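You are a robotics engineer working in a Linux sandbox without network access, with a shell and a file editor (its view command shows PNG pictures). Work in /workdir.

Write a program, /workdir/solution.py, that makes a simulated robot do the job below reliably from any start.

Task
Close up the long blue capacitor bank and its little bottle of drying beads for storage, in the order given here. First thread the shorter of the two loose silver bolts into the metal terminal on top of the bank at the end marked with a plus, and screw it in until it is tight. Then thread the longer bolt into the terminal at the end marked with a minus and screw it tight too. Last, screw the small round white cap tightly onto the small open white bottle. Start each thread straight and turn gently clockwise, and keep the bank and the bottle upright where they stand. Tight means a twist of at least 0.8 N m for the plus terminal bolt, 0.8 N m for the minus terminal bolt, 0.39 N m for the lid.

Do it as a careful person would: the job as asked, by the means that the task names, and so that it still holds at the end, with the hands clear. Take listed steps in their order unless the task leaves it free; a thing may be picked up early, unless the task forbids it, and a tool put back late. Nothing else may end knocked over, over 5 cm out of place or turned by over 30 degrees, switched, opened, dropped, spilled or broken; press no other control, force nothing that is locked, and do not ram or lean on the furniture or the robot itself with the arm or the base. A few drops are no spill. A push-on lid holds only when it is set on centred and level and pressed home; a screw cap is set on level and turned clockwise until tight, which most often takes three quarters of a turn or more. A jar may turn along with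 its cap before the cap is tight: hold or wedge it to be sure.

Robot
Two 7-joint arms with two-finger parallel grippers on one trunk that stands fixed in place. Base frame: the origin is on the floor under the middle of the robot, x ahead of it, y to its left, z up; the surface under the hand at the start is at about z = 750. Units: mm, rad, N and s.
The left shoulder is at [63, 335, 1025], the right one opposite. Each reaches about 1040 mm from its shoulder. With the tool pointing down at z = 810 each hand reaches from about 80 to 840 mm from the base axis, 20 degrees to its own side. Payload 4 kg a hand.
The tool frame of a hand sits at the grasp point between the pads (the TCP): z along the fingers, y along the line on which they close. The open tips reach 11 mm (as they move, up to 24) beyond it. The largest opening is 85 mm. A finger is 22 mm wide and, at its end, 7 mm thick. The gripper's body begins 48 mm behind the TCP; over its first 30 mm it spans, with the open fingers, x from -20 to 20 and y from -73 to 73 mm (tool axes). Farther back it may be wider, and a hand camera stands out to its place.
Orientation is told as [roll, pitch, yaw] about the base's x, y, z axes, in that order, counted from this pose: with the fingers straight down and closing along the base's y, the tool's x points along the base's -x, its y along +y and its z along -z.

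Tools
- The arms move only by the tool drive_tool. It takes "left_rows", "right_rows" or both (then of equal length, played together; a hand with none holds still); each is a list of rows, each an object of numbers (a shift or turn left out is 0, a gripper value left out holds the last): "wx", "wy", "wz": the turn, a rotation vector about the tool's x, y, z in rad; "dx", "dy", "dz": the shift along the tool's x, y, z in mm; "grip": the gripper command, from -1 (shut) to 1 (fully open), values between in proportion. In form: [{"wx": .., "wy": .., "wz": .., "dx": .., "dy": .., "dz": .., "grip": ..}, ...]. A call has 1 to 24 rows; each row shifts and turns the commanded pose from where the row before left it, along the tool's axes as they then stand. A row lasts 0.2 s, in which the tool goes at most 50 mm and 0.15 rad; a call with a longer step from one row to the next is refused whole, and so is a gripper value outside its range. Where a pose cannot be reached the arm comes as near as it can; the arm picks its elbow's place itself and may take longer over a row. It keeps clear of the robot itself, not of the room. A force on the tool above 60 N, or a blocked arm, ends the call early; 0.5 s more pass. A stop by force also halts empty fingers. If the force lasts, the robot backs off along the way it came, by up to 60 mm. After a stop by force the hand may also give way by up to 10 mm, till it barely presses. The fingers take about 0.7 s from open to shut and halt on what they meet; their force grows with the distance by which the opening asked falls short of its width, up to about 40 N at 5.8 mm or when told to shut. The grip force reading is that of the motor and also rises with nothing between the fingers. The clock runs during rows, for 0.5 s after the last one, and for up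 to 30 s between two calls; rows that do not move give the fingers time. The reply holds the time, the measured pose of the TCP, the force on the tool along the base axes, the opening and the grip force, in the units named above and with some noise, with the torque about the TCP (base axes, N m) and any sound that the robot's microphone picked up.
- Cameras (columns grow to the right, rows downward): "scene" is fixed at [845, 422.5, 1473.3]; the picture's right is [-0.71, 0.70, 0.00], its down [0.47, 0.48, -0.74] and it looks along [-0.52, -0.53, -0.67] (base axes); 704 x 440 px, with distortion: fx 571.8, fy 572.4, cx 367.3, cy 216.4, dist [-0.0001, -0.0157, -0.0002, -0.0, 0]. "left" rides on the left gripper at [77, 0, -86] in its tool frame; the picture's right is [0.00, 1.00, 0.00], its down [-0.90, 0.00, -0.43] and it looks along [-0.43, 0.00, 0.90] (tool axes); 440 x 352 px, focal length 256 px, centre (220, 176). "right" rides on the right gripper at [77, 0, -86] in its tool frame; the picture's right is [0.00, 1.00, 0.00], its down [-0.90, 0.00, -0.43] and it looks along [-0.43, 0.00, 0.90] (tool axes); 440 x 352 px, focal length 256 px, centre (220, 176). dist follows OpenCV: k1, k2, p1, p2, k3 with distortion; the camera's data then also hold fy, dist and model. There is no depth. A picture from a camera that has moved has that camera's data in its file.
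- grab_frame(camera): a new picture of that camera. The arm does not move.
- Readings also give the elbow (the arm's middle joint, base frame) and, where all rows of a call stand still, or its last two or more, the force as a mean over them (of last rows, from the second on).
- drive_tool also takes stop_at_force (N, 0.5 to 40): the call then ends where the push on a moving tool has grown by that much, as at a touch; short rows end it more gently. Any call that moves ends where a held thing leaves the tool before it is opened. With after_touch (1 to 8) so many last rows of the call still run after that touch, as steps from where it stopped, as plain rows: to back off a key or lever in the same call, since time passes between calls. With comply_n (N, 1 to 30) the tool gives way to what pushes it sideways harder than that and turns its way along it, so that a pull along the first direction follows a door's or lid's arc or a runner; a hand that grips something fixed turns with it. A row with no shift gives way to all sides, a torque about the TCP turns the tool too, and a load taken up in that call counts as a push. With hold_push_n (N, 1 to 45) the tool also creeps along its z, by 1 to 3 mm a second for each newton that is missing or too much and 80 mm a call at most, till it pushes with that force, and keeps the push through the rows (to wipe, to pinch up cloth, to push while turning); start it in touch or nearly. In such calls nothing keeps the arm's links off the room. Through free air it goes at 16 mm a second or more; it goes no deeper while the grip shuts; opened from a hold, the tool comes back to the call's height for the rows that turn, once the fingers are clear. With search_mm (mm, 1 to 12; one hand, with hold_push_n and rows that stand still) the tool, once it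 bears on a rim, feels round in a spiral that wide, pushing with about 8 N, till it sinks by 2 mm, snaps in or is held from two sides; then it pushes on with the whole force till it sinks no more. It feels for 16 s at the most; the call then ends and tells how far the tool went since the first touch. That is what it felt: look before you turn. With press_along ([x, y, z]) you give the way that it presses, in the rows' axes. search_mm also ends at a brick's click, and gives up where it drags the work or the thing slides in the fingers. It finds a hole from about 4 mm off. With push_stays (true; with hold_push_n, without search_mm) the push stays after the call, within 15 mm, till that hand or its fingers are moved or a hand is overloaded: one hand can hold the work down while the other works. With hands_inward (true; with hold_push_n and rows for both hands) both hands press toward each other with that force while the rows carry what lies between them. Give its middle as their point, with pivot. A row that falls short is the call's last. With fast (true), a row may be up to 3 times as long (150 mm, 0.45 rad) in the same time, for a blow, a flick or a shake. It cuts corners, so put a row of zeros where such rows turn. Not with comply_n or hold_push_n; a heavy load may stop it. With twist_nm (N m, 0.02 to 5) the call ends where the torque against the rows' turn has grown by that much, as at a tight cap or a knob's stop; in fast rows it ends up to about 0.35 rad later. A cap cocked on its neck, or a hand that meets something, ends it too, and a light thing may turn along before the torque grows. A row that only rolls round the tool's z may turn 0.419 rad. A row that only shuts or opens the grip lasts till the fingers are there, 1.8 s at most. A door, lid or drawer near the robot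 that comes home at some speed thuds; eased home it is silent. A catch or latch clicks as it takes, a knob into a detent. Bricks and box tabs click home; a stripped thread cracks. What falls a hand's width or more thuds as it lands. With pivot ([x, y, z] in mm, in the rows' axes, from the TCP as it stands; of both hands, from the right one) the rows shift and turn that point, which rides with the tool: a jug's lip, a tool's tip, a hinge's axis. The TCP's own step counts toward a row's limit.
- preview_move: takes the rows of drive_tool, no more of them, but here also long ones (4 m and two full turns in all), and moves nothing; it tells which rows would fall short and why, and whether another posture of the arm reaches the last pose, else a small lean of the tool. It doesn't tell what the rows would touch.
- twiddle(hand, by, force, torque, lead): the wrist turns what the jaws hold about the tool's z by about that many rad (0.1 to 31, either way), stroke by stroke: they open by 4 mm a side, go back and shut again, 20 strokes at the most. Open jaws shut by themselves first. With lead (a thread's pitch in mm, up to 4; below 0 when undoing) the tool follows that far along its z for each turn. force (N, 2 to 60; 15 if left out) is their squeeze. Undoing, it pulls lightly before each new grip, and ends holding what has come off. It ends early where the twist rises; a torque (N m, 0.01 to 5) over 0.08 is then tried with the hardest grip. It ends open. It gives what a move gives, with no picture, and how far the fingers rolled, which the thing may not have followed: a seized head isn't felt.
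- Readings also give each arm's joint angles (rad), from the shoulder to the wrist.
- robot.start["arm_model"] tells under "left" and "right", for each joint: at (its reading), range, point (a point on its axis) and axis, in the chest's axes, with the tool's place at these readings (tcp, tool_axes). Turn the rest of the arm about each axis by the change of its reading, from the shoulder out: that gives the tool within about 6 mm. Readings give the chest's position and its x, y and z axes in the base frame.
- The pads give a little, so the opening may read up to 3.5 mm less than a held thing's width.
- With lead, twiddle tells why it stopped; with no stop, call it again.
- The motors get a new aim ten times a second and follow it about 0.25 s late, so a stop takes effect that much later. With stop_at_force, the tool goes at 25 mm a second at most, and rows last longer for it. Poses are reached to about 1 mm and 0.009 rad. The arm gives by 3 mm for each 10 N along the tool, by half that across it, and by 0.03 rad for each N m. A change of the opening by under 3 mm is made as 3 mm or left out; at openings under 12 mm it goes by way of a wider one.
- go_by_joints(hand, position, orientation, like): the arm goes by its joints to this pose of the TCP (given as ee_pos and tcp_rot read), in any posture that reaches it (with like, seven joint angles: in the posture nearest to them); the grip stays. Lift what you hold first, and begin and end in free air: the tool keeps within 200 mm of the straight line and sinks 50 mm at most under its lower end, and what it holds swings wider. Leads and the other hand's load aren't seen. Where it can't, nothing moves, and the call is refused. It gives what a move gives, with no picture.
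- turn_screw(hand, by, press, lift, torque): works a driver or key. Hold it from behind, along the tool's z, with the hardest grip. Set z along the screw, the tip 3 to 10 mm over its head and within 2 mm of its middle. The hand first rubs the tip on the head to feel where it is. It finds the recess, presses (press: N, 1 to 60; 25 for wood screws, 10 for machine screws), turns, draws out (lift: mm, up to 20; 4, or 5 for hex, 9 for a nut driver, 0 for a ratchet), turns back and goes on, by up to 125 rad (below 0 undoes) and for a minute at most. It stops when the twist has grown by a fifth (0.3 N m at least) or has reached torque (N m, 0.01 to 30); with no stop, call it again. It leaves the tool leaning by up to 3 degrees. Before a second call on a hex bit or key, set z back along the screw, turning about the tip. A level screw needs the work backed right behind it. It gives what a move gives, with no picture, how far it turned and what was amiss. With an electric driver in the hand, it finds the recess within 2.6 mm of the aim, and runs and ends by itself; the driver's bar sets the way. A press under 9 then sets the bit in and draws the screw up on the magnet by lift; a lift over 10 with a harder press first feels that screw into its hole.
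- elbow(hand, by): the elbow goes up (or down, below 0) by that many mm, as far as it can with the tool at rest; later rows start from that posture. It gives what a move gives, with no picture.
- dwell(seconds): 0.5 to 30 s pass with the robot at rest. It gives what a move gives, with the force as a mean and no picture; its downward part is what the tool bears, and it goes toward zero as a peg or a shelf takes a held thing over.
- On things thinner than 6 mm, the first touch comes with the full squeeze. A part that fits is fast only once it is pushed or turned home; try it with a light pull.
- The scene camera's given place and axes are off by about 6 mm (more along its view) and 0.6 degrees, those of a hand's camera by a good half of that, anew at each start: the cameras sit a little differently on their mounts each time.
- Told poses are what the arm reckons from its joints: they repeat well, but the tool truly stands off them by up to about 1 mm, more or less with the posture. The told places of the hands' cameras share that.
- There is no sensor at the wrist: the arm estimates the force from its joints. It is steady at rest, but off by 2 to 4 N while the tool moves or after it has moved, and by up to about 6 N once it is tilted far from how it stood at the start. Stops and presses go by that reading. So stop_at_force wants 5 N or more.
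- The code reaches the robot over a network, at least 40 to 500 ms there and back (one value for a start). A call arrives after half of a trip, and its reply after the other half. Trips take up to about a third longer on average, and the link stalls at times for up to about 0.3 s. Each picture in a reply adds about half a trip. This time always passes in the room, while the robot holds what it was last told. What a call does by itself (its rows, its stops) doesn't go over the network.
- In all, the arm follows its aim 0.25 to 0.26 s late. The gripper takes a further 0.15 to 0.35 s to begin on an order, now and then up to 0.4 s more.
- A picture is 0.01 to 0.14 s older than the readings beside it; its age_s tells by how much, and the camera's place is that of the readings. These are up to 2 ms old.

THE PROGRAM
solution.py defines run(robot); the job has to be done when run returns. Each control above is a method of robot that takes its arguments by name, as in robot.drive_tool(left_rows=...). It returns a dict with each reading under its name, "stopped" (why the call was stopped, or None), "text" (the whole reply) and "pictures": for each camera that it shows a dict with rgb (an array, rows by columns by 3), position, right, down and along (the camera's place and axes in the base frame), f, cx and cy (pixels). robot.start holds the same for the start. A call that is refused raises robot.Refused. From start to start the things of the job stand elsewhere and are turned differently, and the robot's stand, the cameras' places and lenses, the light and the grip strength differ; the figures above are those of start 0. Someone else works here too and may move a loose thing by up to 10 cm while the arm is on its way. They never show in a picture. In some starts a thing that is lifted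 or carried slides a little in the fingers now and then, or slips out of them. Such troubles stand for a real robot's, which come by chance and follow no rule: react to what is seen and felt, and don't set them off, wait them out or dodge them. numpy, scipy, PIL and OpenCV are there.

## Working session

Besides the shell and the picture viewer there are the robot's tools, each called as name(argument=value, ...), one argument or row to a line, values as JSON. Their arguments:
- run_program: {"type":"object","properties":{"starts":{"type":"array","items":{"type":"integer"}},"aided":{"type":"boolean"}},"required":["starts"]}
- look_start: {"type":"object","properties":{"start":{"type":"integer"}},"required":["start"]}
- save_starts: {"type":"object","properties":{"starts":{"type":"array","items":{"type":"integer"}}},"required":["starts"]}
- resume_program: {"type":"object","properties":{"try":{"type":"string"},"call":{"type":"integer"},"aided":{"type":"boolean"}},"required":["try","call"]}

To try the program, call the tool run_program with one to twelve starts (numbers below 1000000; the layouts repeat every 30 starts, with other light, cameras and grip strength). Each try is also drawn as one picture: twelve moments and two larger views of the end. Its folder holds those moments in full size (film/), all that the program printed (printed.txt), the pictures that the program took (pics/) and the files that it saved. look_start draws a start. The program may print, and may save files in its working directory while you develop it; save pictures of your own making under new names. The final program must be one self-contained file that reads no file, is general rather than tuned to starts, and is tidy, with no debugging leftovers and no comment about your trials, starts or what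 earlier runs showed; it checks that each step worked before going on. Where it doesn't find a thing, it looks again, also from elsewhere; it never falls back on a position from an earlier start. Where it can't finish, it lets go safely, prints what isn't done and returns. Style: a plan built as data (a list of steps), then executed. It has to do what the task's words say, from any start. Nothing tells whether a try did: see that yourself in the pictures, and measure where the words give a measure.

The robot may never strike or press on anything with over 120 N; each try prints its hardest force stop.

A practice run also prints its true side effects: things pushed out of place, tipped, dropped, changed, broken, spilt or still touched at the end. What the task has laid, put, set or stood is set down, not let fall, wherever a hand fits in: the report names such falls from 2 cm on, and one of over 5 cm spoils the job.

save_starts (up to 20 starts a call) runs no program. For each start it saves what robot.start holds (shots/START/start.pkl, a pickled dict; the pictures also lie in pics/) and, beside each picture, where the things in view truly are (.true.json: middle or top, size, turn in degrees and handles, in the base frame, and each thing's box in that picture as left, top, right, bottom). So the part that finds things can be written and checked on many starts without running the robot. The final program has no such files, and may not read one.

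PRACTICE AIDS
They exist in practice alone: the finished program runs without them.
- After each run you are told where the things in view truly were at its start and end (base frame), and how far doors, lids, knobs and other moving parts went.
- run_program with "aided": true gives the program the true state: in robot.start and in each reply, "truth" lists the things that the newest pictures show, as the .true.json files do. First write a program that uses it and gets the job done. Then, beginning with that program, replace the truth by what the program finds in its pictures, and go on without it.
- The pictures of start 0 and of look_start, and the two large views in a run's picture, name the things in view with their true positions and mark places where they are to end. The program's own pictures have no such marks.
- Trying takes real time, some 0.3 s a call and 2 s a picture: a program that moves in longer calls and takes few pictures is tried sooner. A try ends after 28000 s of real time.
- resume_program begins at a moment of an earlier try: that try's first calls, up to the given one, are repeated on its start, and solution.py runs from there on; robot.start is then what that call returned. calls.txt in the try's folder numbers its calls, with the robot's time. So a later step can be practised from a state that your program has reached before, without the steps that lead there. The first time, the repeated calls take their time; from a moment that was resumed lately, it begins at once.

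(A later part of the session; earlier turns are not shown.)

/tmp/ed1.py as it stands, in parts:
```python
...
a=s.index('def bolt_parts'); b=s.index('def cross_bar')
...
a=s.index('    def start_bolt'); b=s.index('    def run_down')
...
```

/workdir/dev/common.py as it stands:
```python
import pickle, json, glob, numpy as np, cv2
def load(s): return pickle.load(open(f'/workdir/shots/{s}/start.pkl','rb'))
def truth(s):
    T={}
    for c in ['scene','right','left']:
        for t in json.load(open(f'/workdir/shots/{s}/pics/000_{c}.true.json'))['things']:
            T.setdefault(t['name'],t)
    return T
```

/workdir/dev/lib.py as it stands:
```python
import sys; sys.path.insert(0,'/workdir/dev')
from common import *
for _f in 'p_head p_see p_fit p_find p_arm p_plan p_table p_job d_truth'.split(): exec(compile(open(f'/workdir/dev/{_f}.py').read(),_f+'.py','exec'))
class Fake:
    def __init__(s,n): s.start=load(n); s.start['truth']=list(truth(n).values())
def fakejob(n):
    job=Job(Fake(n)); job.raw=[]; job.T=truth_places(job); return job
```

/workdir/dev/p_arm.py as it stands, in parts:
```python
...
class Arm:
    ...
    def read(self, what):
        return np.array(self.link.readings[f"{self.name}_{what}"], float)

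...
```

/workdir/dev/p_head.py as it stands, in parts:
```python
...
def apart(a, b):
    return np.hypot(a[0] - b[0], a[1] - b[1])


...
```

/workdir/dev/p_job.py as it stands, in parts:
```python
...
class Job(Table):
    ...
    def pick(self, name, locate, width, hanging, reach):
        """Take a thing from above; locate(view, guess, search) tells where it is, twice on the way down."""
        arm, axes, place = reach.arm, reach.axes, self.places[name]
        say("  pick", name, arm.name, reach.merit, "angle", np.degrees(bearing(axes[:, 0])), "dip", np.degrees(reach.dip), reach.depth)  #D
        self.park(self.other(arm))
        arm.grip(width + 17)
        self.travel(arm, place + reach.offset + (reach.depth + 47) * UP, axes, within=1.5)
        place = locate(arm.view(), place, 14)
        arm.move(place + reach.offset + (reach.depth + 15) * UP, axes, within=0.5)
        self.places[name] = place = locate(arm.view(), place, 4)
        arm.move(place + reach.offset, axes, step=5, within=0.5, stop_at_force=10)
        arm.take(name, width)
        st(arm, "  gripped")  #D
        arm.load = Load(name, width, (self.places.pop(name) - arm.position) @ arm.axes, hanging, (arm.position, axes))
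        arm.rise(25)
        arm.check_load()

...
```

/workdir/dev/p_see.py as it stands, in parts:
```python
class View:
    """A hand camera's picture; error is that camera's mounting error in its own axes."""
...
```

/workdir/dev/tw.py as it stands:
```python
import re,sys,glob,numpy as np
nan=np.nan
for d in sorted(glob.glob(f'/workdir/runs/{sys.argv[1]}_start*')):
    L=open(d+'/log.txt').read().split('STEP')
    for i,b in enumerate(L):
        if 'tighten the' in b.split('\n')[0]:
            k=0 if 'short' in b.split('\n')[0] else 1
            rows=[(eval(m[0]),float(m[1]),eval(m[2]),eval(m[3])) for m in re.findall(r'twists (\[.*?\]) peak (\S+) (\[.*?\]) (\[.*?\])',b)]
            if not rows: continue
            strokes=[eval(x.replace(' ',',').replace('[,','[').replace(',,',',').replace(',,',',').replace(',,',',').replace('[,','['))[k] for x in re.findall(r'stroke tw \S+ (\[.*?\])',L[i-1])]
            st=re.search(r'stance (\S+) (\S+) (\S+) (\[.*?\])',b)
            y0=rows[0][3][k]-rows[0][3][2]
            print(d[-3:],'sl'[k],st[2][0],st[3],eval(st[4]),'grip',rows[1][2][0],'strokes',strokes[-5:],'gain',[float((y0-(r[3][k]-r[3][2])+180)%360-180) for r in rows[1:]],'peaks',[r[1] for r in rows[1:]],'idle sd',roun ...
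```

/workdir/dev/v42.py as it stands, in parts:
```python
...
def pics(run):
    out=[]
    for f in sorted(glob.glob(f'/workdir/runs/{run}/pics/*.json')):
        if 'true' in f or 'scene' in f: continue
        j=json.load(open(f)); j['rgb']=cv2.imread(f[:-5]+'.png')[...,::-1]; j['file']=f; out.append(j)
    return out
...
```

```bash
cd /workdir; ls runs | tail -30; cat dev/sumry.sh; echo; grep -n -B14 -A3 SETBACK runs/042_start217/log.txt | cut -c1-220 | head -70
```

```text
039_start168
039_start172
039_start175
040_start180
040_start181
040_start182
040_start183
040_start184
040_start185
040_start186
040_start187
040_start188
040_start189
040_start190
040_start191
041_start186
041_start189
041_start190
042_start192
042_start193
042_start194
042_start195
042_start196
042_start197
042_start198
042_start199
042_start212
042_start215
042_start217
042_start221
#!/bin/bash
cd /workdir/runs; for d in $1_start*; do echo "== $d $(grep -E "SETBACK|touch slid|bottle turned|ahead" $d/log.txt | sed -E 's/\[[^]]*\] yaw.*//' | awk '{printf "%s|", $0}' | sed -E 's/ +/ /g' | cut -c1-420) slips:$(grep -c 'left the tool' $d/trace.txt)"; done
python /workdir/dev/tw.py $1 | sed -E 's/strokes \[[^]]*\] //; s/idle.*//; s/\.0//g; s/, /,/g'

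116-  sight cap [369.63, 69.66, 762.0] off [-1.02, -0.66] 0.0 0.65
117-  sight cap [369.66, 69.92, 762.0] off [0.03, 0.26] 0.0 0.88
118-  gripped [369.3, 69.9, 775.6] yaw [-0.11, -0.11, 139.69] F [-0.8, -0.8, 1.2] T [0.12, -0.19, -0.15] 30.4  []
119-STEP 1184.5 set the cap on the bottle
120-  sight bottle [302.72, 323.6, 814.0] off [0.26, 2.75] 154.76 0.88
121-  sight cap [297.67, 321.03, 886.8] off [-4.46, -0.38] 0.0 0.93
122-  cap top 822.1 off [0.3 0.4] [307.1, 324.2, 835.7] yaw [0.11, 0.0, 176.3] F [0.0, -0.6, 1.7] T [0.22, -0.14, 0.05] 30.4 stopped in row 10 (l []
123-      truth silica gel bottle [303.0, 324.0, 782.0] 157.0 0
124-      truth lid [411.0, 386.0, 756.0] 99.0 0
125-      truth black box lid [626.0, -634.0, 813.0] 105.0 0
126-      truth disc case lid [628.0, -640.0, 760.0] None None
127-STEP 1198.7 take hold of the bottle
128-  stance 0.15 right 66.0 [45.0, 90.0, 90.0] [1.27, 0.42, -0.03, 2.25, -0.17, -0.94, 0.09] [421.48, 270.72, 980.0]
129-  sight cap [300.74, 321.32, 820.5] off [-1.98, -2.27] 0.0 0.25
130:SETBACK the cap is not where it was
131-STEP 1236.0 look over the table
132-STEP 1269.3 find the cap
133-  cap 0.71252024 [410.94, 385.83, 762.0]
```

```bash
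cd /workdir; grep -n -B12 -A2 SETBACK runs/042_start194/log.txt | cut -c1-220 | head -70
```

```text
46-  stroke tw -0.04 [  55.   90. -110.] [506.3, -15.2, 946.4] yaw [0.23, -0.29, 125.48] F [5.4, 2.9, 0.9] T [0.39, 0.07, -0.03] 17.2  []
47-  stroke tw -0.03 [-125.   90. -110.] [506.2, -15.1, 945.7] yaw [0.29, -0.17, 125.59] F [1.4, 3.1, 1.3] T [0.35, -0.05, -0.03] 17.2  []
48-  stroke tw -0.03 [  54.   90. -110.] [505.8, -14.9, 945.6] yaw [-0.4, 0.17, 125.31] F [-1.5, 2.4, 0.0] T [-0.01, -0.03, -0.03] 17.2  []
49-  stroke tw -0.05 [-126.   90. -110.] [506.3, -14.9, 945.7] yaw [0.29, 0.0, 125.54] F [0.6, 2.6, -0.9] T [0.16, 0.32, -0.05] 17.2  []
50-  stroke tw -0.04 [  53.   90. -110.] [506.2, -15.4, 946.5] yaw [-0.57, -0.69, 124.96] F [1.6, 4.3, 1.7] T [0.17, -0.03, -0.04] 16.8  []
51-  stroke tw -0.01 [-128.   90. -110.] [506.4, -15.4, 945.5] yaw [-0.11, 0.29, 125.48] F [3.1, 3.1, 1.4] T [0.29, 0.07, -0.01] 16.4  []
52-  stroke tw -0.07 [  52.   90. -110.] [506.2, -15.0, 945.4] yaw [0.29, -0.4, 125.54] F [-0.2, 1.1, -0.4] T [0.23, 0.07, -0.07] 16.4  []
53-  stroke tw -0.04 [-128.   90. -110.] [505.9, -14.8, 945.7] yaw [-0.23, -0.4, 124.96] F [3.1, 2.3, 1.5] T [0.11, -0.11, -0.03] 16.4  []
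54-  stroke tw 0.14 [  52.   90. -110.] [506.2, -15.1, 946.1] yaw [-0.11, -0.52, 125.19] F [-0.2, 1.5, 1.1] T [0.08, 0.18, 0.14] 16.4  []
55-  stroke tw 0.07 [-128.   90. -110.] [506.1, -15.3, 945.8] yaw [0.0, -0.52, 125.71] F [0.5, 2.0, -0.5] T [0.23, 0.23, 0.07] 17.2  []
56-  stroke tw 0.31 [-162.   90. -111.] [508.9, -16.1, 946.6] yaw [-0.17, -0.29, 125.31] F [5.7, 2.8, -0.3] T [0.19, 0.16, 0.31] 16.4  []
57-  stroke tw 0.13 [-163.   90. -112.] [505.0, -16.2, 946.8] yaw [0.29, -0.29, 126.17] F [3.9, 6.1, 1.1] T [0.39, -0.03, 0.14] 16.8  []
58:SETBACK the hand was stopped while it turned
59-STEP 523.7 look over the table
60-STEP 557.3 find the cap
--
65-  bottle [397.35, 301.79, 814.0] 0.59903675
66-STEP 588.1 find the long bolt
67-  long bolt True 0.45 [329.14, -69.96, 750.0] {'short bolt': 0.09, 'long bolt': 0.32}
68-STEP 612.5 find the short bolt
69-STEP 612.5 note what else is on the table
70-  clutter 234 {'cap': [319.8, 70.7, 762.0], 'plus': [502.4, -33.3, 893.0], 'minus': [386.7, -335.4, 893.0], 'bottle': [397.3, 301.8, 814.0], 'long bolt': [330.3, -69.4, 759.3]}
71-STEP 612.5 pick up the short bolt
72-STEP 612.5 thread the short bolt into the plus terminal
73-STEP 612.5 screw the short bolt in
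74-  lean right 90.0
75-  stroke tw 0.39 [-164.   90. -113.] [503.0, -31.1, 947.0] yaw [-0.63, -0.4, 124.62] F [4.8, 4.7, -0.6] T [0.35, -0.04, 0.4] 16.8  []
76-  stroke tw 0.13 [-163.   90. -112.] [499.4, -34.0, 947.3] yaw [0.4, 0.52, 124.5] F [2.9, -0.2, 1.9] T [0.06, 0.01, 0.13] 16.4  []
77:SETBACK the hand was stopped while it turned
78-STEP 674.6 look over the table
79-STEP 709.1 find the cap
--
88-STEP 763.8 note what else is on the table
89-  clutter 258 {'cap': [320.6, 70.1, 762.0], 'plus': [489.3, -24.7, 893.0], 'minus': [394.8, -336.0, 893.0], 'bottle': [396.6, 301.6, 814.0], 'long bolt': [330.6, -69.4, 759.3]}
90-STEP 763.8 pick up the short bolt
91-STEP 763.8 thread the short bolt into the plus terminal
92-STEP 763.8 screw the short bolt in
93-  lean right 90.0
94-  stroke tw 0.08 [-158.   90. -107.] [489.6, -24.2, 946.1] yaw [-0.11, 0.29, 126.28] F [4.5, 2.2, -0.1] T [0.43, 0.29, 0.08] 17.2  []
95-  stroke tw 0.14 [-158.   90. -107.] [488.4, -22.8, 946.5] yaw [-0.4, 0.0, 126.11] F [1.0, 2.3, 1.0] T [0.38, -0.13, 0.14] 17.2  []
96-  stroke tw 0.19 [-158.   90. -107.] [489.3, -23.8, 946.2] yaw [0.0, -0.06, 126.28] F [4.1, 4.9, 0.4] T [0.1, 0.16, 0.19] 17.2  []
97-  stroke tw 0.14 [-159.   90. -108.] [491.3, -24.8, 946.3] yaw [-0.69, -0.11, 125.99] F [3.8, 3.4, 0.1] T [0.31, 0.03, 0.13] 17.2  []
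98-  stroke tw 0.13 [-160.   90. -109.] [488.7, -23.3, 947.1] yaw [0.4, 0.4, 126.11] F [1.7, 3.9, 0.8] T [0.43, -0.11, 0.13] 17.2  []
99-  stroke tw 0.13 [-158.   90. -107.] [487.4, -29.1, 946.3] yaw [1.2, 0.17, 125.88] F [-2.6, -10.2, 1.4] T [0.25, 0.07, 0.12] 17.2  []
100:SETBACK the hand was stopped while it turned
101-STEP 895.1 look over the table
102-STEP 928.4 find the cap
```

```bash
cd /workdir; grep -n "stopped" runs/042_start194/trace.txt | cut -c1-330 | head -20; sed -n 30,46p runs/042_start194/log.txt | cut -c1-200; cat runs/042_start194/printed.txt | cut -c1-250 | head -30
```

```text
65:276.3 drive l 24 [506.2, -16.3, 937.5] [0, 26, -158] [0.5, 0.7, -0.6, 1.5, 0.9, 1.2, -1.8] el [290, 201, 1353] F [2.9, -1.0, -0.7] 16.8 stopped in row 21 (left hand): the force on the tool changed by as much as was asked; the  
149:516.2 drive r 23 [509.4, -13.6, 947.8] [0, 1, -123] [0.5, 0.7, -0.2, 1.3, 0.2, 1.2, 0.3] el [288, -219, 1361] F [0.2, 0.6, 0.7] 0.0 stopped in row 9 (right hand): the held thing left the tool; the commanded pose is now the 
195:667.1 drive r 23 [508.4, -34.4, 947.2] [-1, 1, 128] [0.7, 0.6, 0.2, 1.3, -0.1, 1.2, -1.4] el [245, -174, 1369] F [0.8, 0.3, 0.8] 0.0 stopped in row 23 (right hand): the held thing left the tool; the commanded pose is now th 
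269:887.5 drive r 23 [495.0, -20.8, 946.3] [-1, 0, 158] [0.7, 0.6, 0.2, 1.4, -0.1, 1.2, -0.9] el [243, -181, 1373] F [0.3, -1.5, 1.0] 0.0 stopped in row 19 (right hand): the held thing left the tool; the commanded pose is now th 
379:1240.7 drive l 20 [474.7, -7.3, 903.5] [0, 80, 96] [-0.4, 1.1, -0.7, 2.0, 1.6, -0.8, -0.1] el [407, 474, 1214] F [1.9, -2.8, 2.1] 40.4 stopped in row 11 (left hand): the force on the tool changed by as much as was asked; the  
389:1258.2 drive r 24 [476.4, -19.7, 913.5] [0, 0, -174] [0.7, 0.6, 0.1, 1.4, -0.0, 1.1, -0.5] el [251, -182, 1369] F [-0.2, -0.6, 2.4] 39.6 stopped in row 14 (right hand): the force on the tool changed by as much as was asked; the 
483:1376.4 drive r 24 [396.4, -335.9, 953.7] [0, 0, -90] [-0.4, 0.2, -0.4, 2.0, 0.1, 1.0, 1.5] el [138, -368, 1437] F [2.0, -0.5, 1.0] 16.8 stopped in row 16 (right hand): the force on the tool changed by as much as was asked; the 
570:1643.5 drive l 20 [382.0, -330.8, 902.6] [0, 80, 156] [1.2, 1.2, -0.6, 1.5, 2.2, 1.5, -2.4] el [213, -26, 1189] F [3.4, -2.4, 1.8] 40.0 stopped in row 13 (left hand): the force on the tool changed by as much as was asked; the  
581:1661.8 drive r 24 [396.7, -335.8, 910.4] [0, 0, -114] [-0.5, 0.3, -0.5, 2.0, 0.2, 0.8, 0.9] el [166, -389, 1428] F [1.9, -0.2, 0.8] 40.4 stopped in row 16 (right hand): the force on the tool changed by as much as was asked; the 
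721:1817.8 drive l 22 [396.2, 302.1, 833.9] [0, 0, 174] [0.0, 0.4, -0.1, 2.2, 0.1, 0.6, -0.1] el [232, 335, 1409] F [0.9, 1.1, 0.7] 30.4 stopped in row 11 (left hand): the force on the tool changed by as much as was asked; the  
761:1910.8 drive l 17 [397.5, 300.5, 831.7] [0, 1, -140] [-0.2, 0.5, -0.4, 2.2, 0.4, 0.6, -1.2] el [239, 378, 1403] F [1.1, 0.8, 0.1] 30.4 stopped in row 14 (left hand): the torque grew by the amount asked; the commanded pose is  
STEP 229.0 note what else is on the table
  clutter 208 {'cap': [320.1, 70.1, 762.0], 'plus': [507.3, -15.6, 893.0], 'minus': [395.8, -321.6, 893.0], 'bottle': [397.5, 301.6, 814.0], 'long bolt': [330.0, -69.6, 759.3], 'short bolt': [330.1, -
STEP 229.0 pick up the short bolt
  pick short bolt left 0.99 angle -64.26 dip 64.22 24.0
  locate [329.27, -230.37, 750.0] 0.29 [-0.23, -0.02, 0.0] [[0.1, 0.9, 0.64], [-0.1, -0.4, 0.61], [0.2, -0.5, 0.38]]
  locate [329.24, -230.38, 750.0] 0.29 [-0.02, 0.49, 0.0] [[0.1, 0.9, 0.64], [-0.1, -0.4, 0.57], [-0.2, -0.9, 0.47]]
  gripped [329.6, -230.3, 795.0] yaw [-0.4, 25.5, 115.11] F [1.6, 0.5, 1.5] T [0.06, 0.22, -0.05] 16.8  []
STEP 263.3 thread the short bolt into the plus terminal
  sight terminal [506.61, -16.35, 893.0] off [-0.72, -0.77] 0.0 0.89
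  touch slid -0.5 [506.2, -16.3, 937.5] yaw [-0.11, 26.01, -158.19] F [2.9, -1.0, -0.7] T [0.11, 0.22, 0.12] 16.8 stopped in row 21 (l []
      truth plus terminal bolt [507.0, -16.0, 919.0] 176.0 0
  turned [506.6, -16.1, 937.6] yaw [-0.23, 26.07, 81.88] F [0.4, 1.8, 3.2] T [-0.06, 0.28, -0.12] 16.8  []
  pulled [506.7, -16.1, 937.7] yaw [0.0, 26.01, 81.82] F [0.8, 0.1, -17.6] T [-0.18, 0.07, -0.13] 16.8  []
STEP 286.6 screw the short bolt in
  lean right 90.0
  stroke tw 0.05 [-124.   90. -110.] [506.8, -15.7, 946.6] yaw [0.0, -0.63, 125.36] F [4.8, 2.9, -0.1] T [0.3, 0.08, 0.05] 17.2  []
  stroke tw -0.04 [  55.   90. -110.] [506.3, -15.2, 946.4] yaw [0.23, -0.29, 125.48] F [5.4, 2.9, 0.9] T [0.39, 0.07, -0.03] 17.2  []
Could not screw the short bolt in: the hand was stopped while it turned.
Could not screw the short bolt in: the hand was stopped while it turned.
Could not screw the short bolt in: the hand was stopped while it turned.
Both bolts and the cap are screwed on.
```

```bash
cd /workdir; awk '$1>1170 && $1<1200' runs/042_start217/trace.txt | cut -c1-300; cat runs/042_start217/printed.txt | cut -c1-250 | head -30; ls runs/042_start217/pics | wc -l; ls runs/042_start217
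```

```text
1172.1 drive l 17 [371.2, 70.5, 857.9] [0, 0, 140] [0.3, 0.6, -0.6, 1.9, 0.5, 0.8, -0.4] el [278, 281, 1381] F [0.1, 0.6, 0.5] 47.2  
1173.1 drive l 2 [370.4, 70.6, 832.7] [0, 0, 140] [0.3, 0.6, -0.6, 1.9, 0.5, 0.7, -0.5] el [291, 270, 1372] F [-1.5, 0.1, 0.6] 47.2  
1174.3 drive l 2 [368.9, 69.2, 800.0] [0, 0, 140] [0.3, 0.7, -0.5, 2.0, 0.5, 0.7, -0.5] el [307, 252, 1357] F [-0.8, 1.7, 1.5] 47.2  
1175.3 drive l 2 [370.5, 69.5, 801.0] [0, 0, 140] [0.3, 0.7, -0.5, 2.0, 0.5, 0.7, -0.5] el [308, 256, 1357] F [-0.4, 0.6, 1.8] 47.2  
1176.3 drive l 2 [369.6, 70.0, 801.0] [0, 0, 140] [0.3, 0.7, -0.5, 2.0, 0.5, 0.7, -0.5] el [306, 253, 1357] F [-0.4, 0.1, 1.1] 47.2  
1177.3 drive l 2 [369.5, 69.9, 799.9] [0, 0, 140] [0.3, 0.7, -0.5, 2.0, 0.5, 0.7, -0.5] el [307, 253, 1357] F [-0.3, 0.1, 1.0] 47.2  
1179.3 drive l 6 [369.5, 69.3, 775.8] [0, 0, 140] [0.4, 0.7, -0.5, 2.0, 0.6, 0.6, -0.6] el [316, 239, 1346] F [0.3, 0.3, 2.9] 47.2  
1180.3 drive l 2 [370.1, 70.0, 775.0] [0, 0, 140] [0.3, 0.7, -0.5, 2.0, 0.6, 0.6, -0.5] el [320, 242, 1344] F [-0.6, 0.4, 3.0] 47.2  
1181.3 drive l 2 [369.3, 69.8, 775.7] [0, 0, 140] [0.4, 0.7, -0.5, 2.0, 0.6, 0.6, -0.5] el [318, 239, 1345] F [-0.7, -0.8, 1.1] 47.2  
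1183.1 drive l 3 [369.3, 69.9, 775.6] [0, 0, 140] [0.4, 0.7, -0.5, 2.0, 0.6, 0.6, -0.5] el [318, 239, 1345] F [-0.8, -0.8, 1.2] 30.4  
1184.5 drive l 4 [368.9, 69.8, 800.8] [0, 0, 140] [0.3, 0.7, -0.5, 2.0, 0.5, 0.7, -0.5] el [305, 253, 1358] F [-1.4, -1.0, -0.4] 30.4  
1185.7 drive l 3 [369.6, 70.3, 871.6] [0, 0, 140] [0.2, 0.5, -0.7, 1.9, 0.4, 0.9, -0.4] el [270, 286, 1387] F [-0.9, -1.8, 0.5] 30.4  
1187.9 drive l 8 [301.8, 321.2, 900.4] [0, 0, 176] [-0.4, 0.1, -0.5, 2.3, 0.1, 0.7, -0.1] el [93, 353, 1444] F [-0.6, -2.1, 0.4] 30.4  
1190.9 drive l 3 [307.4, 323.2, 852.3] [0, 0, 177] [-0.4, 0.3, -0.5, 2.4, 0.2, 0.5, -0.2] el [156, 376, 1432] F [-0.5, 0.4, 1.4] 30.4  
1191.9 drive l 2 [306.6, 323.8, 851.3] [0, 0, 177] [-0.4, 0.3, -0.5, 2.4, 0.2, 0.5, -0.2] el [156, 377, 1432] F [-1.0, 0.2, 1.6] 30.4  
1193.1 drive l 3 [306.5, 324.1, 842.6] [0, 0, 176] [-0.4, 0.3, -0.5, 2.4, 0.3, 0.5, -0.3] el [168, 379, 1429] F [0.4, 0.3, 1.2] 30.4  
1195.7 drive l 22 [307.1, 324.2, 835.7] [0, 0, 176] [-0.4, 0.3, -0.4, 2.4, 0.3, 0.5, -0.3] el [177, 379, 1426] F [0.0, -0.6, 1.7] 30.4 stopped in row 10 (left hand): the force on the tool changed by as much as was asked; the  
1197.3 drive l 3 [307.0, 324.2, 835.7] [0, 0, 176] [-0.4, 0.3, -0.4, 2.4, 0.3, 0.5, -0.3] el [177, 379, 1426] F [-0.1, -0.6, 1.7] 44.4  
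1198.7 drive l 4 [306.7, 323.8, 860.5] [0, 0, 176] [-0.4, 0.2, -0.5, 2.4, 0.2, 0.6, -0.2] el [145, 374, 1435] F [1.3, -0.2, -0.5] 44.4  
Could not take hold of the bottle: the cap is not where it was.
Both bolts and the cap are screwed on.
254
calls.txt
data.pkl
film
film.png
log.txt
pics
printed.txt
solution.py
trace.txt
```

```bash
cd /workdir; cat dev/v42.py; grep -n "grab" runs/042_start217/calls.txt | awk '{print}' | sed -n '1,3p'; awk '/grab/' runs/042_start217/calls.txt | awk 'NR>70 && NR<90' | cut -c1-120; ls runs/042_start217/pics | sed -n '100,140p' | tr '\n' ' '
```

```text
from lib import *
import re
def pics(run):
    out=[]
    for f in sorted(glob.glob(f'/workdir/runs/{run}/pics/*.json')):
        if 'true' in f or 'scene' in f: continue
        j=json.load(open(f)); j['rgb']=cv2.imread(f[:-5]+'.png')[...,::-1]; j['file']=f; out.append(j)
    return out
def cal(run):
    E={}
    for l in open(f'/workdir/runs/{run}/log.txt'):
        if l.startswith('CAL'): E[l.split()[1]]=np.array(eval(re.search(r'\[.*?\]',l).group()))/[1,1,1,1000,1000,1000]
    return E
def pickviews(run,p):
    E=cal(run); out=[]
    for j in pics(run):
        v=View(j,E['left' if 'left' in j['file'][-12:] else 'right'])
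        if np.linalg.norm(v.place-p)<235 and v.sees(p,20): out.append(v)
    return out
if __name__=='__main__':
    ims=[]
    for run,p in (('039_start160',[430,-20,759.3]),('039_start172',[330,-20,759.3])):
        p=np.array(p,float)
        for v in pickviews(run,p):
            im=cv2.resize(Patch(v,p,45,0.4).rgb.astype(np.uint8),(300,300)); cv2.circle(im,(150,150),int(14/0.3),(0,255,0),1); ims.append(im)
            print(v.picture['file'][-22:],(v.place-p).round(),fit_outline(v,p,4,14),standing_match([v],p,68)[:2])
    cv2.imwrite('/tmp/a.png',np.hstack(ims)[...,::-1])
4:4 18.4 s grab_frame
6:6 21.8 s grab_frame
8:8 25.1 s grab_frame
340 761.2 s grab_frame
346 776.3 s grab_frame
354 793.7 s grab_frame
360 808.6 s grab_frame
366 824.8 s grab_frame
371 838.9 s grab_frame
377 854.4 s grab_frame
383 870.0 s grab_frame
388 884.1 s grab_frame
393 898.3 s grab_frame
398 912.4 s grab_frame
401 915.7 s grab_frame
409 941.9 s grab_frame
437 985.7 s grab_frame
453 1009.6 s grab_frame
469 1034.3 s grab_frame
485 1058.7 s grab_frame
501 1083.0 s grab_frame
517 1107.1 s grab_frame
197_right.png 204_right.json 204_right.png 209_right.json 209_right.png 215_right.json 215_right.png 224_right.json 224_right.png 231_right.json 231_right.png 234_right.json 234_right.png 243_left.json 243_left.png 268_right.json 268_right.png 284_right.json 284_right.png 296_right.json 296_right.png 309_right.json 309_right.png 311_right.json 311_right.png 315_right.json 315_right.png 320_right.json 320_right.png 329_right.json 329_right.png 333_right.json 333_right.png 336_right.json 336_right.png 337_right.json 337_right.png 340_right.json 340_right.png 345_right.json 345_right.png 
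```

```bash
cd /workdir; grep -n -B30 -A3 SETBACK runs/042_start212/log.txt | cut -c1-200 | head -50
```

```text
105-   twists [0.37, 0.66, 0.9, 0.98, 0.78, 0.61, 0.68, 0.62, 0.71, 0.74, 0.78] peak 0.89 [43.0, 42.8] [-173.0, 172.0, -105.0, nan, -113.0]
106-STEP 1176.6 pick up the cap
107-  sight bottle [546.44, 227.22, 814.0] off [-0.64, -0.59] 64.22 0.94
108-  sight bottle [546.18, 227.28, 814.0] off [-0.9, -0.53] 66.89 0.79
109-  pick cap left 1.07 angle -43.7 dip 90.0 10.0
110-  sight cap [420.1, 170.17, 762.0] off [0.21, -0.23] 0.0 0.99
111-  sight cap [419.86, 170.24, 762.0] off [-0.23, 0.07] 0.0 0.76
112-  gripped [420.0, 170.1, 775.7] yaw [0.29, 0.0, 136.31] F [-0.3, -0.6, -0.2] T [0.14, -0.3, 0.0] 30.3  []
113-STEP 1204.8 set the cap on the bottle
114-  sight bottle [546.19, 227.75, 814.0] off [-0.12, 0.51] 64.22 0.87
115-  sight cap [548.71, 226.67, 887.8] off [2.69, -0.57] 0.0 0.55
116-  cap top 828.7 off [0.2 0.1] [543.9, 228.3, 842.4] yaw [0.0, 0.0, 147.99] F [-0.5, -0.9, -0.2] T [-0.18, -0.13, 0.04] 30.3 stopped in row 4 (le []
117-  cap top 823.4 off [1. 0.] [544.7, 228.2, 837.1] yaw [-0.11, -0.17, 148.22] F [-1.8, -1.5, 0.3] T [0.06, -0.37, 0.11] 30.3 stopped in row 10 (l []
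118-  cap top 823.3 off [0.5 0.7] [544.2, 228.9, 837.0] yaw [0.11, 0.17, 148.22] F [-0.9, -1.4, 1.2] T [0.2, -0.36, -0.08] 30.3 stopped in row 8 (le []
119-  cap top 823.5 off [-1.2  1. ] [542.5, 229.2, 837.2] yaw [-0.11, -0.17, 148.74] F [-1.6, -0.7, 1.6] T [0.06, -0.46, -0.05] 30.3 stopped in row 9 (le []
120-  cap top 823.5 off [-1.2  0.1] [542.5, 228.3, 837.2] yaw [0.11, 0.23, 148.68] F [0.1, -0.1, 1.1] T [0.1, -0.01, 0.17] 30.3 stopped in row 9 (le []
121-  cap top 823.5 off [-0.8 -0.8] [542.9, 227.4, 837.2] yaw [-0.11, -0.17, 148.17] F [-0.8, -0.3, -0.1] T [0.04, -0.03, 0.08] 30.3 stopped in row 10 (l []
122-  cap top 823.5 off [ 0.2 -0.8] [543.9, 227.4, 837.2] yaw [-0.11, -0.23, 148.68] F [-0.5, 0.1, 1.0] T [0.02, -0.18, 0.04] 30.3 stopped in row 9 (le []
123-  cap top 823.4 off [1.7 0.2] [545.4, 228.4, 837.1] yaw [0.11, 0.23, 148.22] F [-0.9, -0.7, 1.7] T [0.07, -0.38, 0.14] 30.3 stopped in row 8 (le []
124-  cap top 823.2 off [0.3 2.2] [544.0, 230.4, 836.9] yaw [0.0, 0.0, 148.11] F [-0.4, 0.4, 0.9] T [-0.19, -0.29, 0.04] 30.3 stopped in row 9 (le []
125-  cap top 823.4 off [-1.4  1.8] [542.3, 230.0, 837.1] yaw [0.0, 0.0, 148.11] F [-0.6, -1.3, 1.4] T [0.04, -0.3, 0.1] 30.3 stopped in row 7 (le []
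126-  cap top 823.2 off [-1.8  0.3] [541.9, 228.5, 836.9] yaw [0.0, 0.0, 148.11] F [-0.4, -1.0, 1.3] T [-0.03, -0.2, 0.06] 30.3 stopped in row 9 (le []
127-  cap top 823.2 off [-1.3 -1.4] [542.4, 226.8, 836.9] yaw [0.0, 0.0, 148.57] F [-0.2, 0.0, 1.3] T [0.0, -0.01, 0.07] 30.3 stopped in row 9 (le []
128-  cap top 823.4 off [ 0.9 -1.4] [544.6, 226.8, 837.1] yaw [0.0, 0.0, 148.57] F [-1.1, -1.6, 0.4] T [0.23, -0.22, 0.03] 30.3 stopped in row 9 (le []
129-  cap top 823.3 off [3.  0.1] [546.7, 228.3, 837.0] yaw [0.0, 0.0, 148.57] F [-1.4, -0.5, 0.8] T [-0.06, -0.4, 0.04] 30.3 stopped in row 8 (le []
130-  cap top 823.2 off [1.4 2.7] [545.1, 230.9, 836.9] yaw [0.0, 0.0, 148.57] F [0.3, -0.8, 1.6] T [0.09, -0.14, 0.06] 30.3 stopped in row 9 (le []
131-  cap top 823.4 off [-1.8  2.7] [541.9, 230.9, 837.1] yaw [0.0, 0.0, 148.63] F [-0.4, -0.4, 0.2] T [0.01, -0.3, -0.07] 30.3 stopped in row 10 (l []
132-  cap top 823.3 off [-2.5  0. ] [541.2, 228.2, 837.0] yaw [0.0, 0.0, 148.11] F [-1.4, -0.9, 0.9] T [0.15, -0.34, 0.0] 30.3 stopped in row 7 (le []
133-  cap top 823.2 off [-2.  -2.9] [541.7, 225.3, 836.9] yaw [0.0, 0.0, 148.11] F [0.2, -1.2, 2.1] T [0.08, -0.03, 0.03] 30.3 stopped in row 8 (le []
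134-  cap top 823.4 off [ 1.3 -2.7] [545.0, 225.5, 837.1] yaw [0.0, 0.0, 148.51] F [-0.4, -0.8, 0.9] T [-0.03, -0.13, 0.0] 30.3 stopped in row 8 (le []
135:SETBACK the cap does not go over the neck
136-STEP 1344.0 look over the table
137-STEP 1378.4 find the cap
138-  cap 0.25953394 [264.13, -173.78, 762.0]
139:SETBACK the cap is not to be seen
140-STEP 1388.1 look over the table
141-STEP 1423.9 find the cap
142-  cap 0.19431254 [576.8, -482.4, 762.0]
143:SETBACK the cap is not to be seen
144-STEP 1432.7 look over the table
145-STEP 1467.4 find the cap
146-  cap 0.19816716 [347.16, 189.26, 762.0]
147:SETBACK the cap is not to be seen
148-STEP 1477.1 look over the table
149-STEP 1511.6 find the cap
150-  cap 0.1818378 [274.27, 172.27, 762.0]
151:SETBACK the cap is not to be seen
152-STEP 1520.6 look over the table
153-STEP 1555.5 find the cap
154-  cap 0.17860678 [441.28, -230.91, 762.0]
```

```bash
cd /workdir; for s in 217 212 194; do echo == $s; grep -E "grab" runs/042_start$s/calls.txt | awk '{printf "%s:%s ", $1,$2}' | tr ' ' '\n' | awk -F: -v s=$s '(s==217 && $2>1165 && $2<1236)||(s==212 && $2>1190 && $2<1215)||(s==194 && $2>1795 && $2<1815)' | tr '\n' ' '; echo; done; ls runs/042_start217/pics | grep png | tr '\n' ' ' | cut -c900-1500
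```

```text
== 217
549:1166.3 553:1173.3 558:1177.4 566:1188.0 573:1198.8 582:1222.8 
== 212
516:1193.0 521:1197.5 530:1209.9 
== 194
772:1795.6 775:1797.8 783:1808.9 
right.png 336_right.png 337_right.png 340_right.png 345_right.png 362_right.png 368_right.png 375_right.png 383_right.png 389_right.png 398_right.png 404_right.png 410_right.png 416_right.png 422_right.png 428_right.png 434_right.png 439_right.png 444_right.png 447_right.png 456_left.png 485_right.png 501_right.png 518_right.png 534_right.png 551_right.png 567_right.png 583_right.png 598_left.png 600_left.png 604_left.png 609_left.png 617_left.png 625_left.png 634_right.png 640_left.png 642_left.png 644_left.png 646_left.png 648_left.png 652_right.png 654_right.png 657_right.png 659_right.png 6
```

```bash
cd /workdir/dev; cat > t21.py <<'E'
from v42 import *
rows=[]
for run,m,c in (('042_start217',[302.7,323.6,814],[369.6,69.9,762]),('042_start212',[546.2,227.7,814],[420,170,762]),('042_start194',[397.4,301.7,814],[320,70,762])):
    P=pics(run); m=np.array(m)
    ims=[]
    for i,j in enumerate(P):
        v=View(j)
        tcp=v.place+ np.array([0,0,0])
        if abs(v.place[2]-986)<4 and apart(v.place,m)<90 and 'left' in j['file']:
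            print(run,j['file'][-16:],v.place.round())
            ims.append(cv2.resize(j['rgb'][120:352,100:340],None,fx=2,fy=2,interpolation=cv2.INTER_CUBIC))
    rows.append(ims[0])
cv2.imwrite('/tmp/a.png',np.hstack(rows)[...,::-1])
E
python t21.py
```

```text
042_start217 cs/617_left.json [379. 316. 987.]
042_start217 cs/685_left.json [381. 317. 988.]
042_start212 cs/580_left.json [613. 187. 988.]
042_start194 cs/842_left.json [474. 294. 988.]
```

View /tmp/a.png

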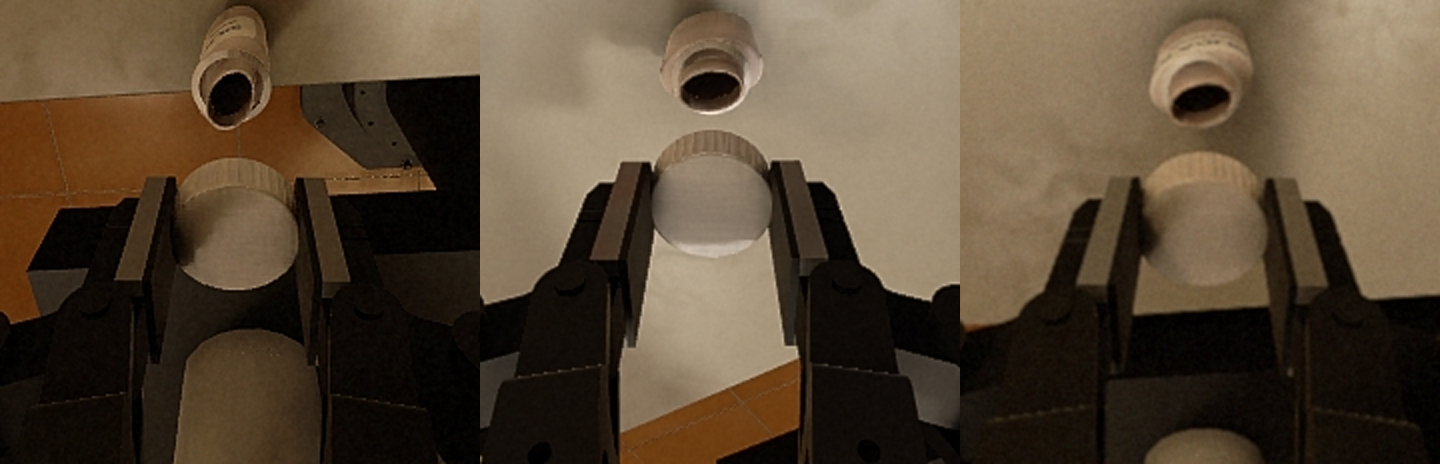

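```bash
cd /workdir/runs; cat > /workdir/dev/t22.py <<'E'
import glob,re,numpy as np
for d in sorted(glob.glob('/workdir/runs/04[02]_start*')+glob.glob('/workdir/runs/03[5-8]_start*')):
    try: L=open(d+'/log.txt').read().split('\n')
    except: continue
    for i,l in enumerate(L):
        if 'set the cap on' in l and i+3<len(L) and 'sight cap' in L[i+2] and 'cap top' in L[i+3]:
            off=eval(re.search(r'off (\[.*?\])',L[i+2]).group(1)); q=L[i+2].split()[-1]
            yaw=np.radians(eval(re.search(r'yaw (\[.*?\])',L[i+3]).group(1))[2])
            x=-np.array([np.cos(yaw),np.sin(yaw)]); y=np.array([-np.sin(yaw),np.cos(yaw)])
            g=L[i-1]
            print(d[-12:], 'fwd %.1f side %.1f'%(x@off,y@off),q,L[i+3][:32], re.search(r'\[.*?\]',g).group() if 'gripped' in g else '', [l2[12:60] for l2 in L[i+4:i+8] if 'truth lid' in l2])
E
python /workdir/dev/t22.py
```

```text
037_start127 fwd -0.6 side -0.4 0.87   cap top 825.8 off [0.1 0. ] [3 [369.7, 70.4, 776.0] []
040_start180 fwd -0.8 side -0.3 0.79   cap top 820.6 off [0.3 0.3] [5 [369.6, 170.2, 775.5] ['lid [533.0, 185.0, 814.0] -160.0 0']
040_start181 fwd 0.1 side 0.3 0.91   cap top 820.5 off [ 0.5 -0.6]  [369.2, 169.5, 776.1] ['lid [455.0, 327.0, 814.0] 77.0 0']
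040_start183 fwd -0.9 side -0.1 0.8   cap top 820.5 off [-0.  -0.2]  [419.6, 120.4, 775.2] ['lid [504.0, 385.0, 814.0] 127.0 0']
040_start184 fwd -0.9 side 1.1 0.78   cap top 820.6 off [-0.3  0.7]  [370.6, 119.6, 775.4] ['lid [299.0, 258.0, 814.0] 102.0 0']
040_start186 fwd -0.9 side 0.2 0.84   cap top 820.3 off [-0.3 -0.5]  [369.2, 120.3, 775.7] ['lid [373.0, 249.0, 814.0] 109.0 0']
040_start188 fwd -0.5 side -0.1 0.86   cap top 820.5 off [ 0.2 -0.2]  [420.1, 120.2, 776.0] ['lid [513.0, 392.0, 814.0] 138.0 0']
040_start189 fwd -0.6 side 0.8 0.84   cap top 820.7 off [-0.  -0.4]  [320.1, 118.9, 774.9] ['lid [488.0, 159.0, 814.0] 108.0 0']
040_start190 fwd -1.6 side 0.7 0.85   cap top 825.8 off [0.2 0.2] [4 [420.9, 119.0, 775.1] []
042_start192 fwd -1.2 side 0.2 0.74   cap top 820.7 off [-0.4  0.7]  [319.7, 169.8, 775.5] ['lid [464.0, 425.0, 814.0] 155.0 0']
042_start194 fwd 0.4 side 0.1 0.8   cap top 820.5 off [-0.4  0.5]  [320.0, 68.7, 775.4] ['lid [396.0, 303.0, 814.0] 130.0 0']
042_start195 fwd -2.8 side 0.4 0.95   cap top 823.5 off [0.6 0.5] [3 [320.8, 119.6, 775.5] []
042_start197 fwd -3.9 side -1.1 0.91   cap top 823.6 off [ 0.4 -0.4]  [421.0, 70.3, 776.1] []
042_start198 fwd -0.6 side -0.2 0.88   cap top 820.7 off [ 0.4 -0.1]  [371.1, 170.0, 775.3] ['lid [372.0, 342.0, 814.0] 119.0 0']
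042_start199 fwd -0.6 side 0.8 0.86   cap top 820.6 off [ 0.3 -0. ]  [419.8, 169.8, 775.1] ['lid [503.0, 380.0, 814.0] 121.0 0']
042_start212 fwd 2.6 side -0.9 0.55   cap top 828.7 off [0.2 0.1] [5 [420.0, 170.1, 775.7] []
042_start215 fwd -1.0 side -0.5 0.66   cap top 820.2 off [-0.2 -0.2]  [318.6, 121.0, 775.3] ['lid [259.0, 184.0, 814.0] 59.0 0']
042_start217 fwd -4.4 side 0.7 0.93   cap top 822.1 off [0.3 0.4] [3 [369.3, 69.9, 775.6] ['lid [411.0, 386.0, 756.0] 99.0 0']
042_start217 fwd -0.1 side 0.1 0.93   cap top 820.8 off [-0.3 -0.1]  [410.5, 386.3, 775.7] ['lid [303.0, 324.0, 814.0] 87.0 0']
042_start221 fwd -1.1 side 0.2 0.87   cap top 825.7 off [ 0.3 -0.3]  [420.4, 120.7, 775.3] []
```

```bash
cd /workdir/runs; for d in 03[5-9]_start* 04[02]_start*; do [ -f $d/log.txt ] && awk -v d=$d '/touch slid/{s=$3; getline; if ($0 ~ /truth/) {t=$NF} else t="?"; printf "%s(%s) ", s, t} /ahead/{printf "ahead=%s ", $2} END{print " " d}' $d/log.txt; done | grep -v "^ " | cut -c1-200
```

```text
0.2(0) -0.1(0)  040_start180
-0.2(0) -0.1(0)  040_start181
-0.3(0) -0.4(0)  040_start183
0.2(0) -0.4(0)  040_start184
-0.0(0) -0.0(0)  040_start186
-0.2(5) 0.1(0)  040_start188
-0.2(0) -0.3(0)  040_start189
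1.1(0) -0.2(0)  040_start190
14.8(1) ahead=-0.75 -0.2(0) 10.6(0) ahead=0.25 0.6(0)  042_start192
-0.0(0) -5.9(23) ahead=None  042_start193
-0.5(0) -0.1(0)  042_start194
0.9(0) -1.6(0) ahead=-0.5 -2.2(0) ahead=0.25 -0.1(0)  042_start195
-0.1(0) -0.4(15) ahead=None  042_start196
-0.2(0) 3.4(0) ahead=0.25 0.3(0)  042_start197
0.4(0) 0.3(0)  042_start198
-0.3(0) -0.4(0)  042_start199
-0.2(0) -0.5(0)  042_start212
-0.1(0) -3.0(0) ahead=-0.25 0.3(0)  042_start215
1.1(0) -5.3(0) ahead=0.0 0.0(0)  042_start217
-0.4(0) -0.4(0)  042_start221
```

```bash
cd /workdir/runs; for s in 193 196; do echo == $s; grep -n -B12 -A1 "SETBACK" 042_start$s/log.txt | head -15| cut -c1-230; done; grep -A12 "set the cap" 042_start195/log.txt | cut -c1-100; grep -A12 "set the cap" 042_start197/log.txt | cut -c1-100
```

```text
== 193
67-   twists [0.45, 0.73, 0.91, 0.88, 0.71, 0.77, 0.7, 0.75, 0.82, 1.17, 0.74] peak 0.91 [36.7, 37.1] [-87.0, 90.0, -2.0, 90.0, -57.0]
68-   twists [0.4, 0.63, 0.57, 0.64, 0.8, 0.32, 0.53, 0.55, 0.84, 0.99, 0.56] peak 0.8 [36.4, 36.5] [-88.0, 90.0, -2.0, 90.0, -57.0]
69-STEP 693.3 pick up the long bolt
70-  pick long bolt right 0.47 angle -86.64 dip 55.62 24.0
71-  locate [379.17, -120.32, 750.0] 0.31 [2.31, 0.88, 0.0] [[-0.6, 0.2, 0.7], [0.9, -1.1, 0.74], [0.8, 0.4, 0.7]]
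72-  locate [379.11, -120.29, 750.0] 0.26 [1.62, 0.73, 0.0] [[-0.5, 0.1, 0.74], [1.0, -1.2, 0.73], [0.9, -0.0, 0.68]]
73-  gripped [379.1, -120.6, 810.8] yaw [-0.4, 34.32, 92.76] F [-0.2, 0.9, 5.4] T [0.0, -0.03, -0.03] 16.8  []
74-STEP 725.2 thread the long bolt into the minus terminal
75-  sight terminal [665.94, -186.53, 893.0] off [-1.52, -2.75] 0.0 0.98
76-  touch slid -5.9 [665.9, -187.0, 947.9] yaw [0.0, 34.26, -106.28] F [-0.3, 0.9, 2.1] T [-0.48, 0.12, -0.07] 16.3 stopped in row 24 (r []
77-      truth minus terminal bolt [670.0, -177.0, 923.0] -112.0 23
78-  ahead None
79:SETBACK the long bolt is askew in the fingers
80-STEP 777.2 look over the table
81-STEP 812.4 find the cap
== 196
69-STEP 720.5 pick up the long bolt
70-  pick long bolt right 1.03 angle 48.76 dip 90.0 24.0
71-  locate [380.06, 31.79, 750.0] 0.38 [-1.06, -0.12, 0.0] [[0.2, 0.6, 0.95], [0.3, -0.4, 0.88], [-1.7, -0.2, 0.88]]
72-  locate [380.01, 31.78, 750.0] 0.45 [-2.02, -0.7, 0.0] [[0.2, 0.6, 0.91], [0.3, -0.4, 0.88], [-1.9, -0.2, 0.86]]
73-  gripped [379.8, 31.8, 810.8] yaw [0.11, 0.23, -131.38] F [1.2, -0.1, 0.0] T [-0.12, 0.17, -0.07] 16.9  []
74-STEP 749.9 thread the long bolt into the minus terminal
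75-  sight terminal [595.42, -237.89, 893.0] off [-3.91, 0.37] 0.0 1.0
76-  touch slid -0.4 [596.1, -238.1, 953.4] yaw [0.23, -0.06, -79.87] F [2.7, 0.3, 1.3] T [-0.17, 0.47, 0.01] 16.9 stopped in row 22 (r []
77-      truth minus terminal bolt [594.0, -232.0, 927.0] 141.0 15
78-  turned [594.7, -237.9, 947.8] yaw [0.17, -0.11, 99.81] F [1.1, 0.4, 5.8] T [0.06, 0.24, -0.04] 16.6  []
79-  pulled [594.4, -238.2, 952.9] yaw [0.17, -0.11, 99.81] F [1.2, -0.2, -0.8] T [-0.03, 0.09, -0.1] 16.6  []
80-  ahead None
81:SETBACK the long bolt is askew in the fingers
82-STEP 803.9 look over the table
83-STEP 840.7 find the cap
STEP 1146.6 set the cap on the bottle
  sight bottle [338.51, 441.24, 814.0] off [-0.81, -0.73] 148.81 0.71
  sight cap [337.04, 439.4, 888.3] off [-2.4, -1.42] 0.0 0.95
  cap top 823.5 off [0.6 0.5] [341.1, 443.3, 837.0] yaw [-0.23, 0.17, -156.99] F [-0.2, -0.2, 1.0] T
  cap top 823.6 off [ 0.8 -0. ] [341.3, 442.8, 837.1] yaw [0.17, 0.0, -157.51] F [0.8, 1.2, -0.1] T 
  cap top 823.6 off [0.7 1. ] [341.2, 443.8, 837.1] yaw [0.17, 0.0, -157.51] F [1.4, -1.5, -0.4] T [
  cap top 823.6 off [-1.   1.6] [339.5, 444.4, 837.1] yaw [-0.17, 0.29, -157.51] F [-0.1, 2.1, 2.5] 
  cap top 818.2 off [-1.3 -0.2] [339.2, 442.6, 831.7] yaw [-0.11, -0.4, -157.51] F [0.7, -0.5, 1.4] 
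      truth silica gel bottle [338.0, 442.0, 782.0] -26.0 0
      truth lid [338.0, 442.0, 814.0] 152.0 0
      truth black box lid [576.0, -584.0, 813.0] 105.0 0
      truth disc case lid [578.0, -590.0, 760.0] None None
STEP 1187.8 take hold of the bottle
STEP 1319.4 set the cap on the bottle
  sight bottle [380.27, 154.79, 814.0] off [-0.79, 0.6] 56.5 0.86
  sight cap [377.43, 154.99, 887.9] off [-3.89, 1.08] 0.0 0.91
  cap top 823.6 off [ 0.4 -0.4] [384.5, 153.9, 837.7] yaw [-0.29, -0.23, -179.39] F [0.0, 0.0, 4.5] 
  cap top 823.3 off [0.2 0.1] [384.3, 154.4, 837.4] yaw [0.0, 0.0, -179.51] F [0.1, -0.5, 2.8] T [0.
  cap top 823.4 off [0.8 0.3] [384.9, 154.6, 837.5] yaw [0.0, 0.0, -179.51] F [-0.8, -0.5, 3.3] T [0
  cap top 823.4 off [-0.1  1.3] [384.0, 155.6, 837.5] yaw [0.0, 0.0, -179.51] F [0.6, 1.7, 2.6] T [-
  cap top 823.4 off [-0.8 -0.2] [383.3, 154.1, 837.5] yaw [0.0, 0.0, -178.99] F [1.4, 0.9, 1.6] T [-
  cap top 817.7 off [-0.9 -0.7] [383.2, 153.6, 831.8] yaw [0.11, -0.11, -179.39] F [0.5, -0.2, 2.6] 
      truth silica gel bottle [382.0, 153.0, 782.0] 46.0 0
      truth lid [382.0, 153.0, 814.0] 128.0 0
      truth black box lid [676.0, -634.0, 813.0] 105.0 0
      truth disc case lid [678.0, -640.0, 760.0] None None
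```

```bash
cd /workdir/dev; cat > t23.py <<'E'
from lib import *
import pickle
ims=[]
for s in (192,193,195,196,197,215,217):
    for sh in pickle.load(open(f'/workdir/runs/042_start{s}/data.pkl','rb')):
        im=cv2.imdecode(sh['picture']['png'],1)
        t=[v for k,v in sh['truth'].items() if 'terminal bolt' in k and apart(v['centre'],sh['position'])<40]
        print(s,sh['position'],[(v['centre'],v['tilt']) for v in t])
        im=cv2.resize(im[90:290,160:280],None,fx=2.5,fy=2.5,interpolation=cv2.INTER_CUBIC); cv2.putText(im,str(s),(5,20),0,0.7,(255,255,0),2); ims.append(im)
while len(ims)%5: ims.append(0*im)
cv2.imwrite('/tmp/a.png',np.vstack([np.hstack(ims[i:i+5]) for i in range(0,len(ims),5)])[...,::-1])
E
python t23.py
```

```text
192 [ 608.8 -148.9  956.8] [([608.0, -149.0, 923.0], 2)]
192 [445.5 127.3 968.1] [([445.0, 127.0, 931.0], 0)]
193 [ 668.9 -177.2  951.9] [([673.0, -167.0, 926.0], 23)]
195 [ 607.  -271.7  956. ] [([607.0, -272.0, 930.0], 0)]
195 [ 605.8 -272.7  954.8] [([606.0, -273.0, 931.0], 0)]
196 [ 593.8 -227.3  957.1] [([591.0, -220.0, 931.0], 18)]
197 [ 655.7 -342.7  961.8] [([656.0, -342.0, 931.0], 0)]
215 [ 386.5 -260.8  955.4] [([388.0, -260.0, 931.0], 0)]
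217 [ 342.2 -169.1  952.1] [([342.0, -169.0, 930.0], 0)]
```

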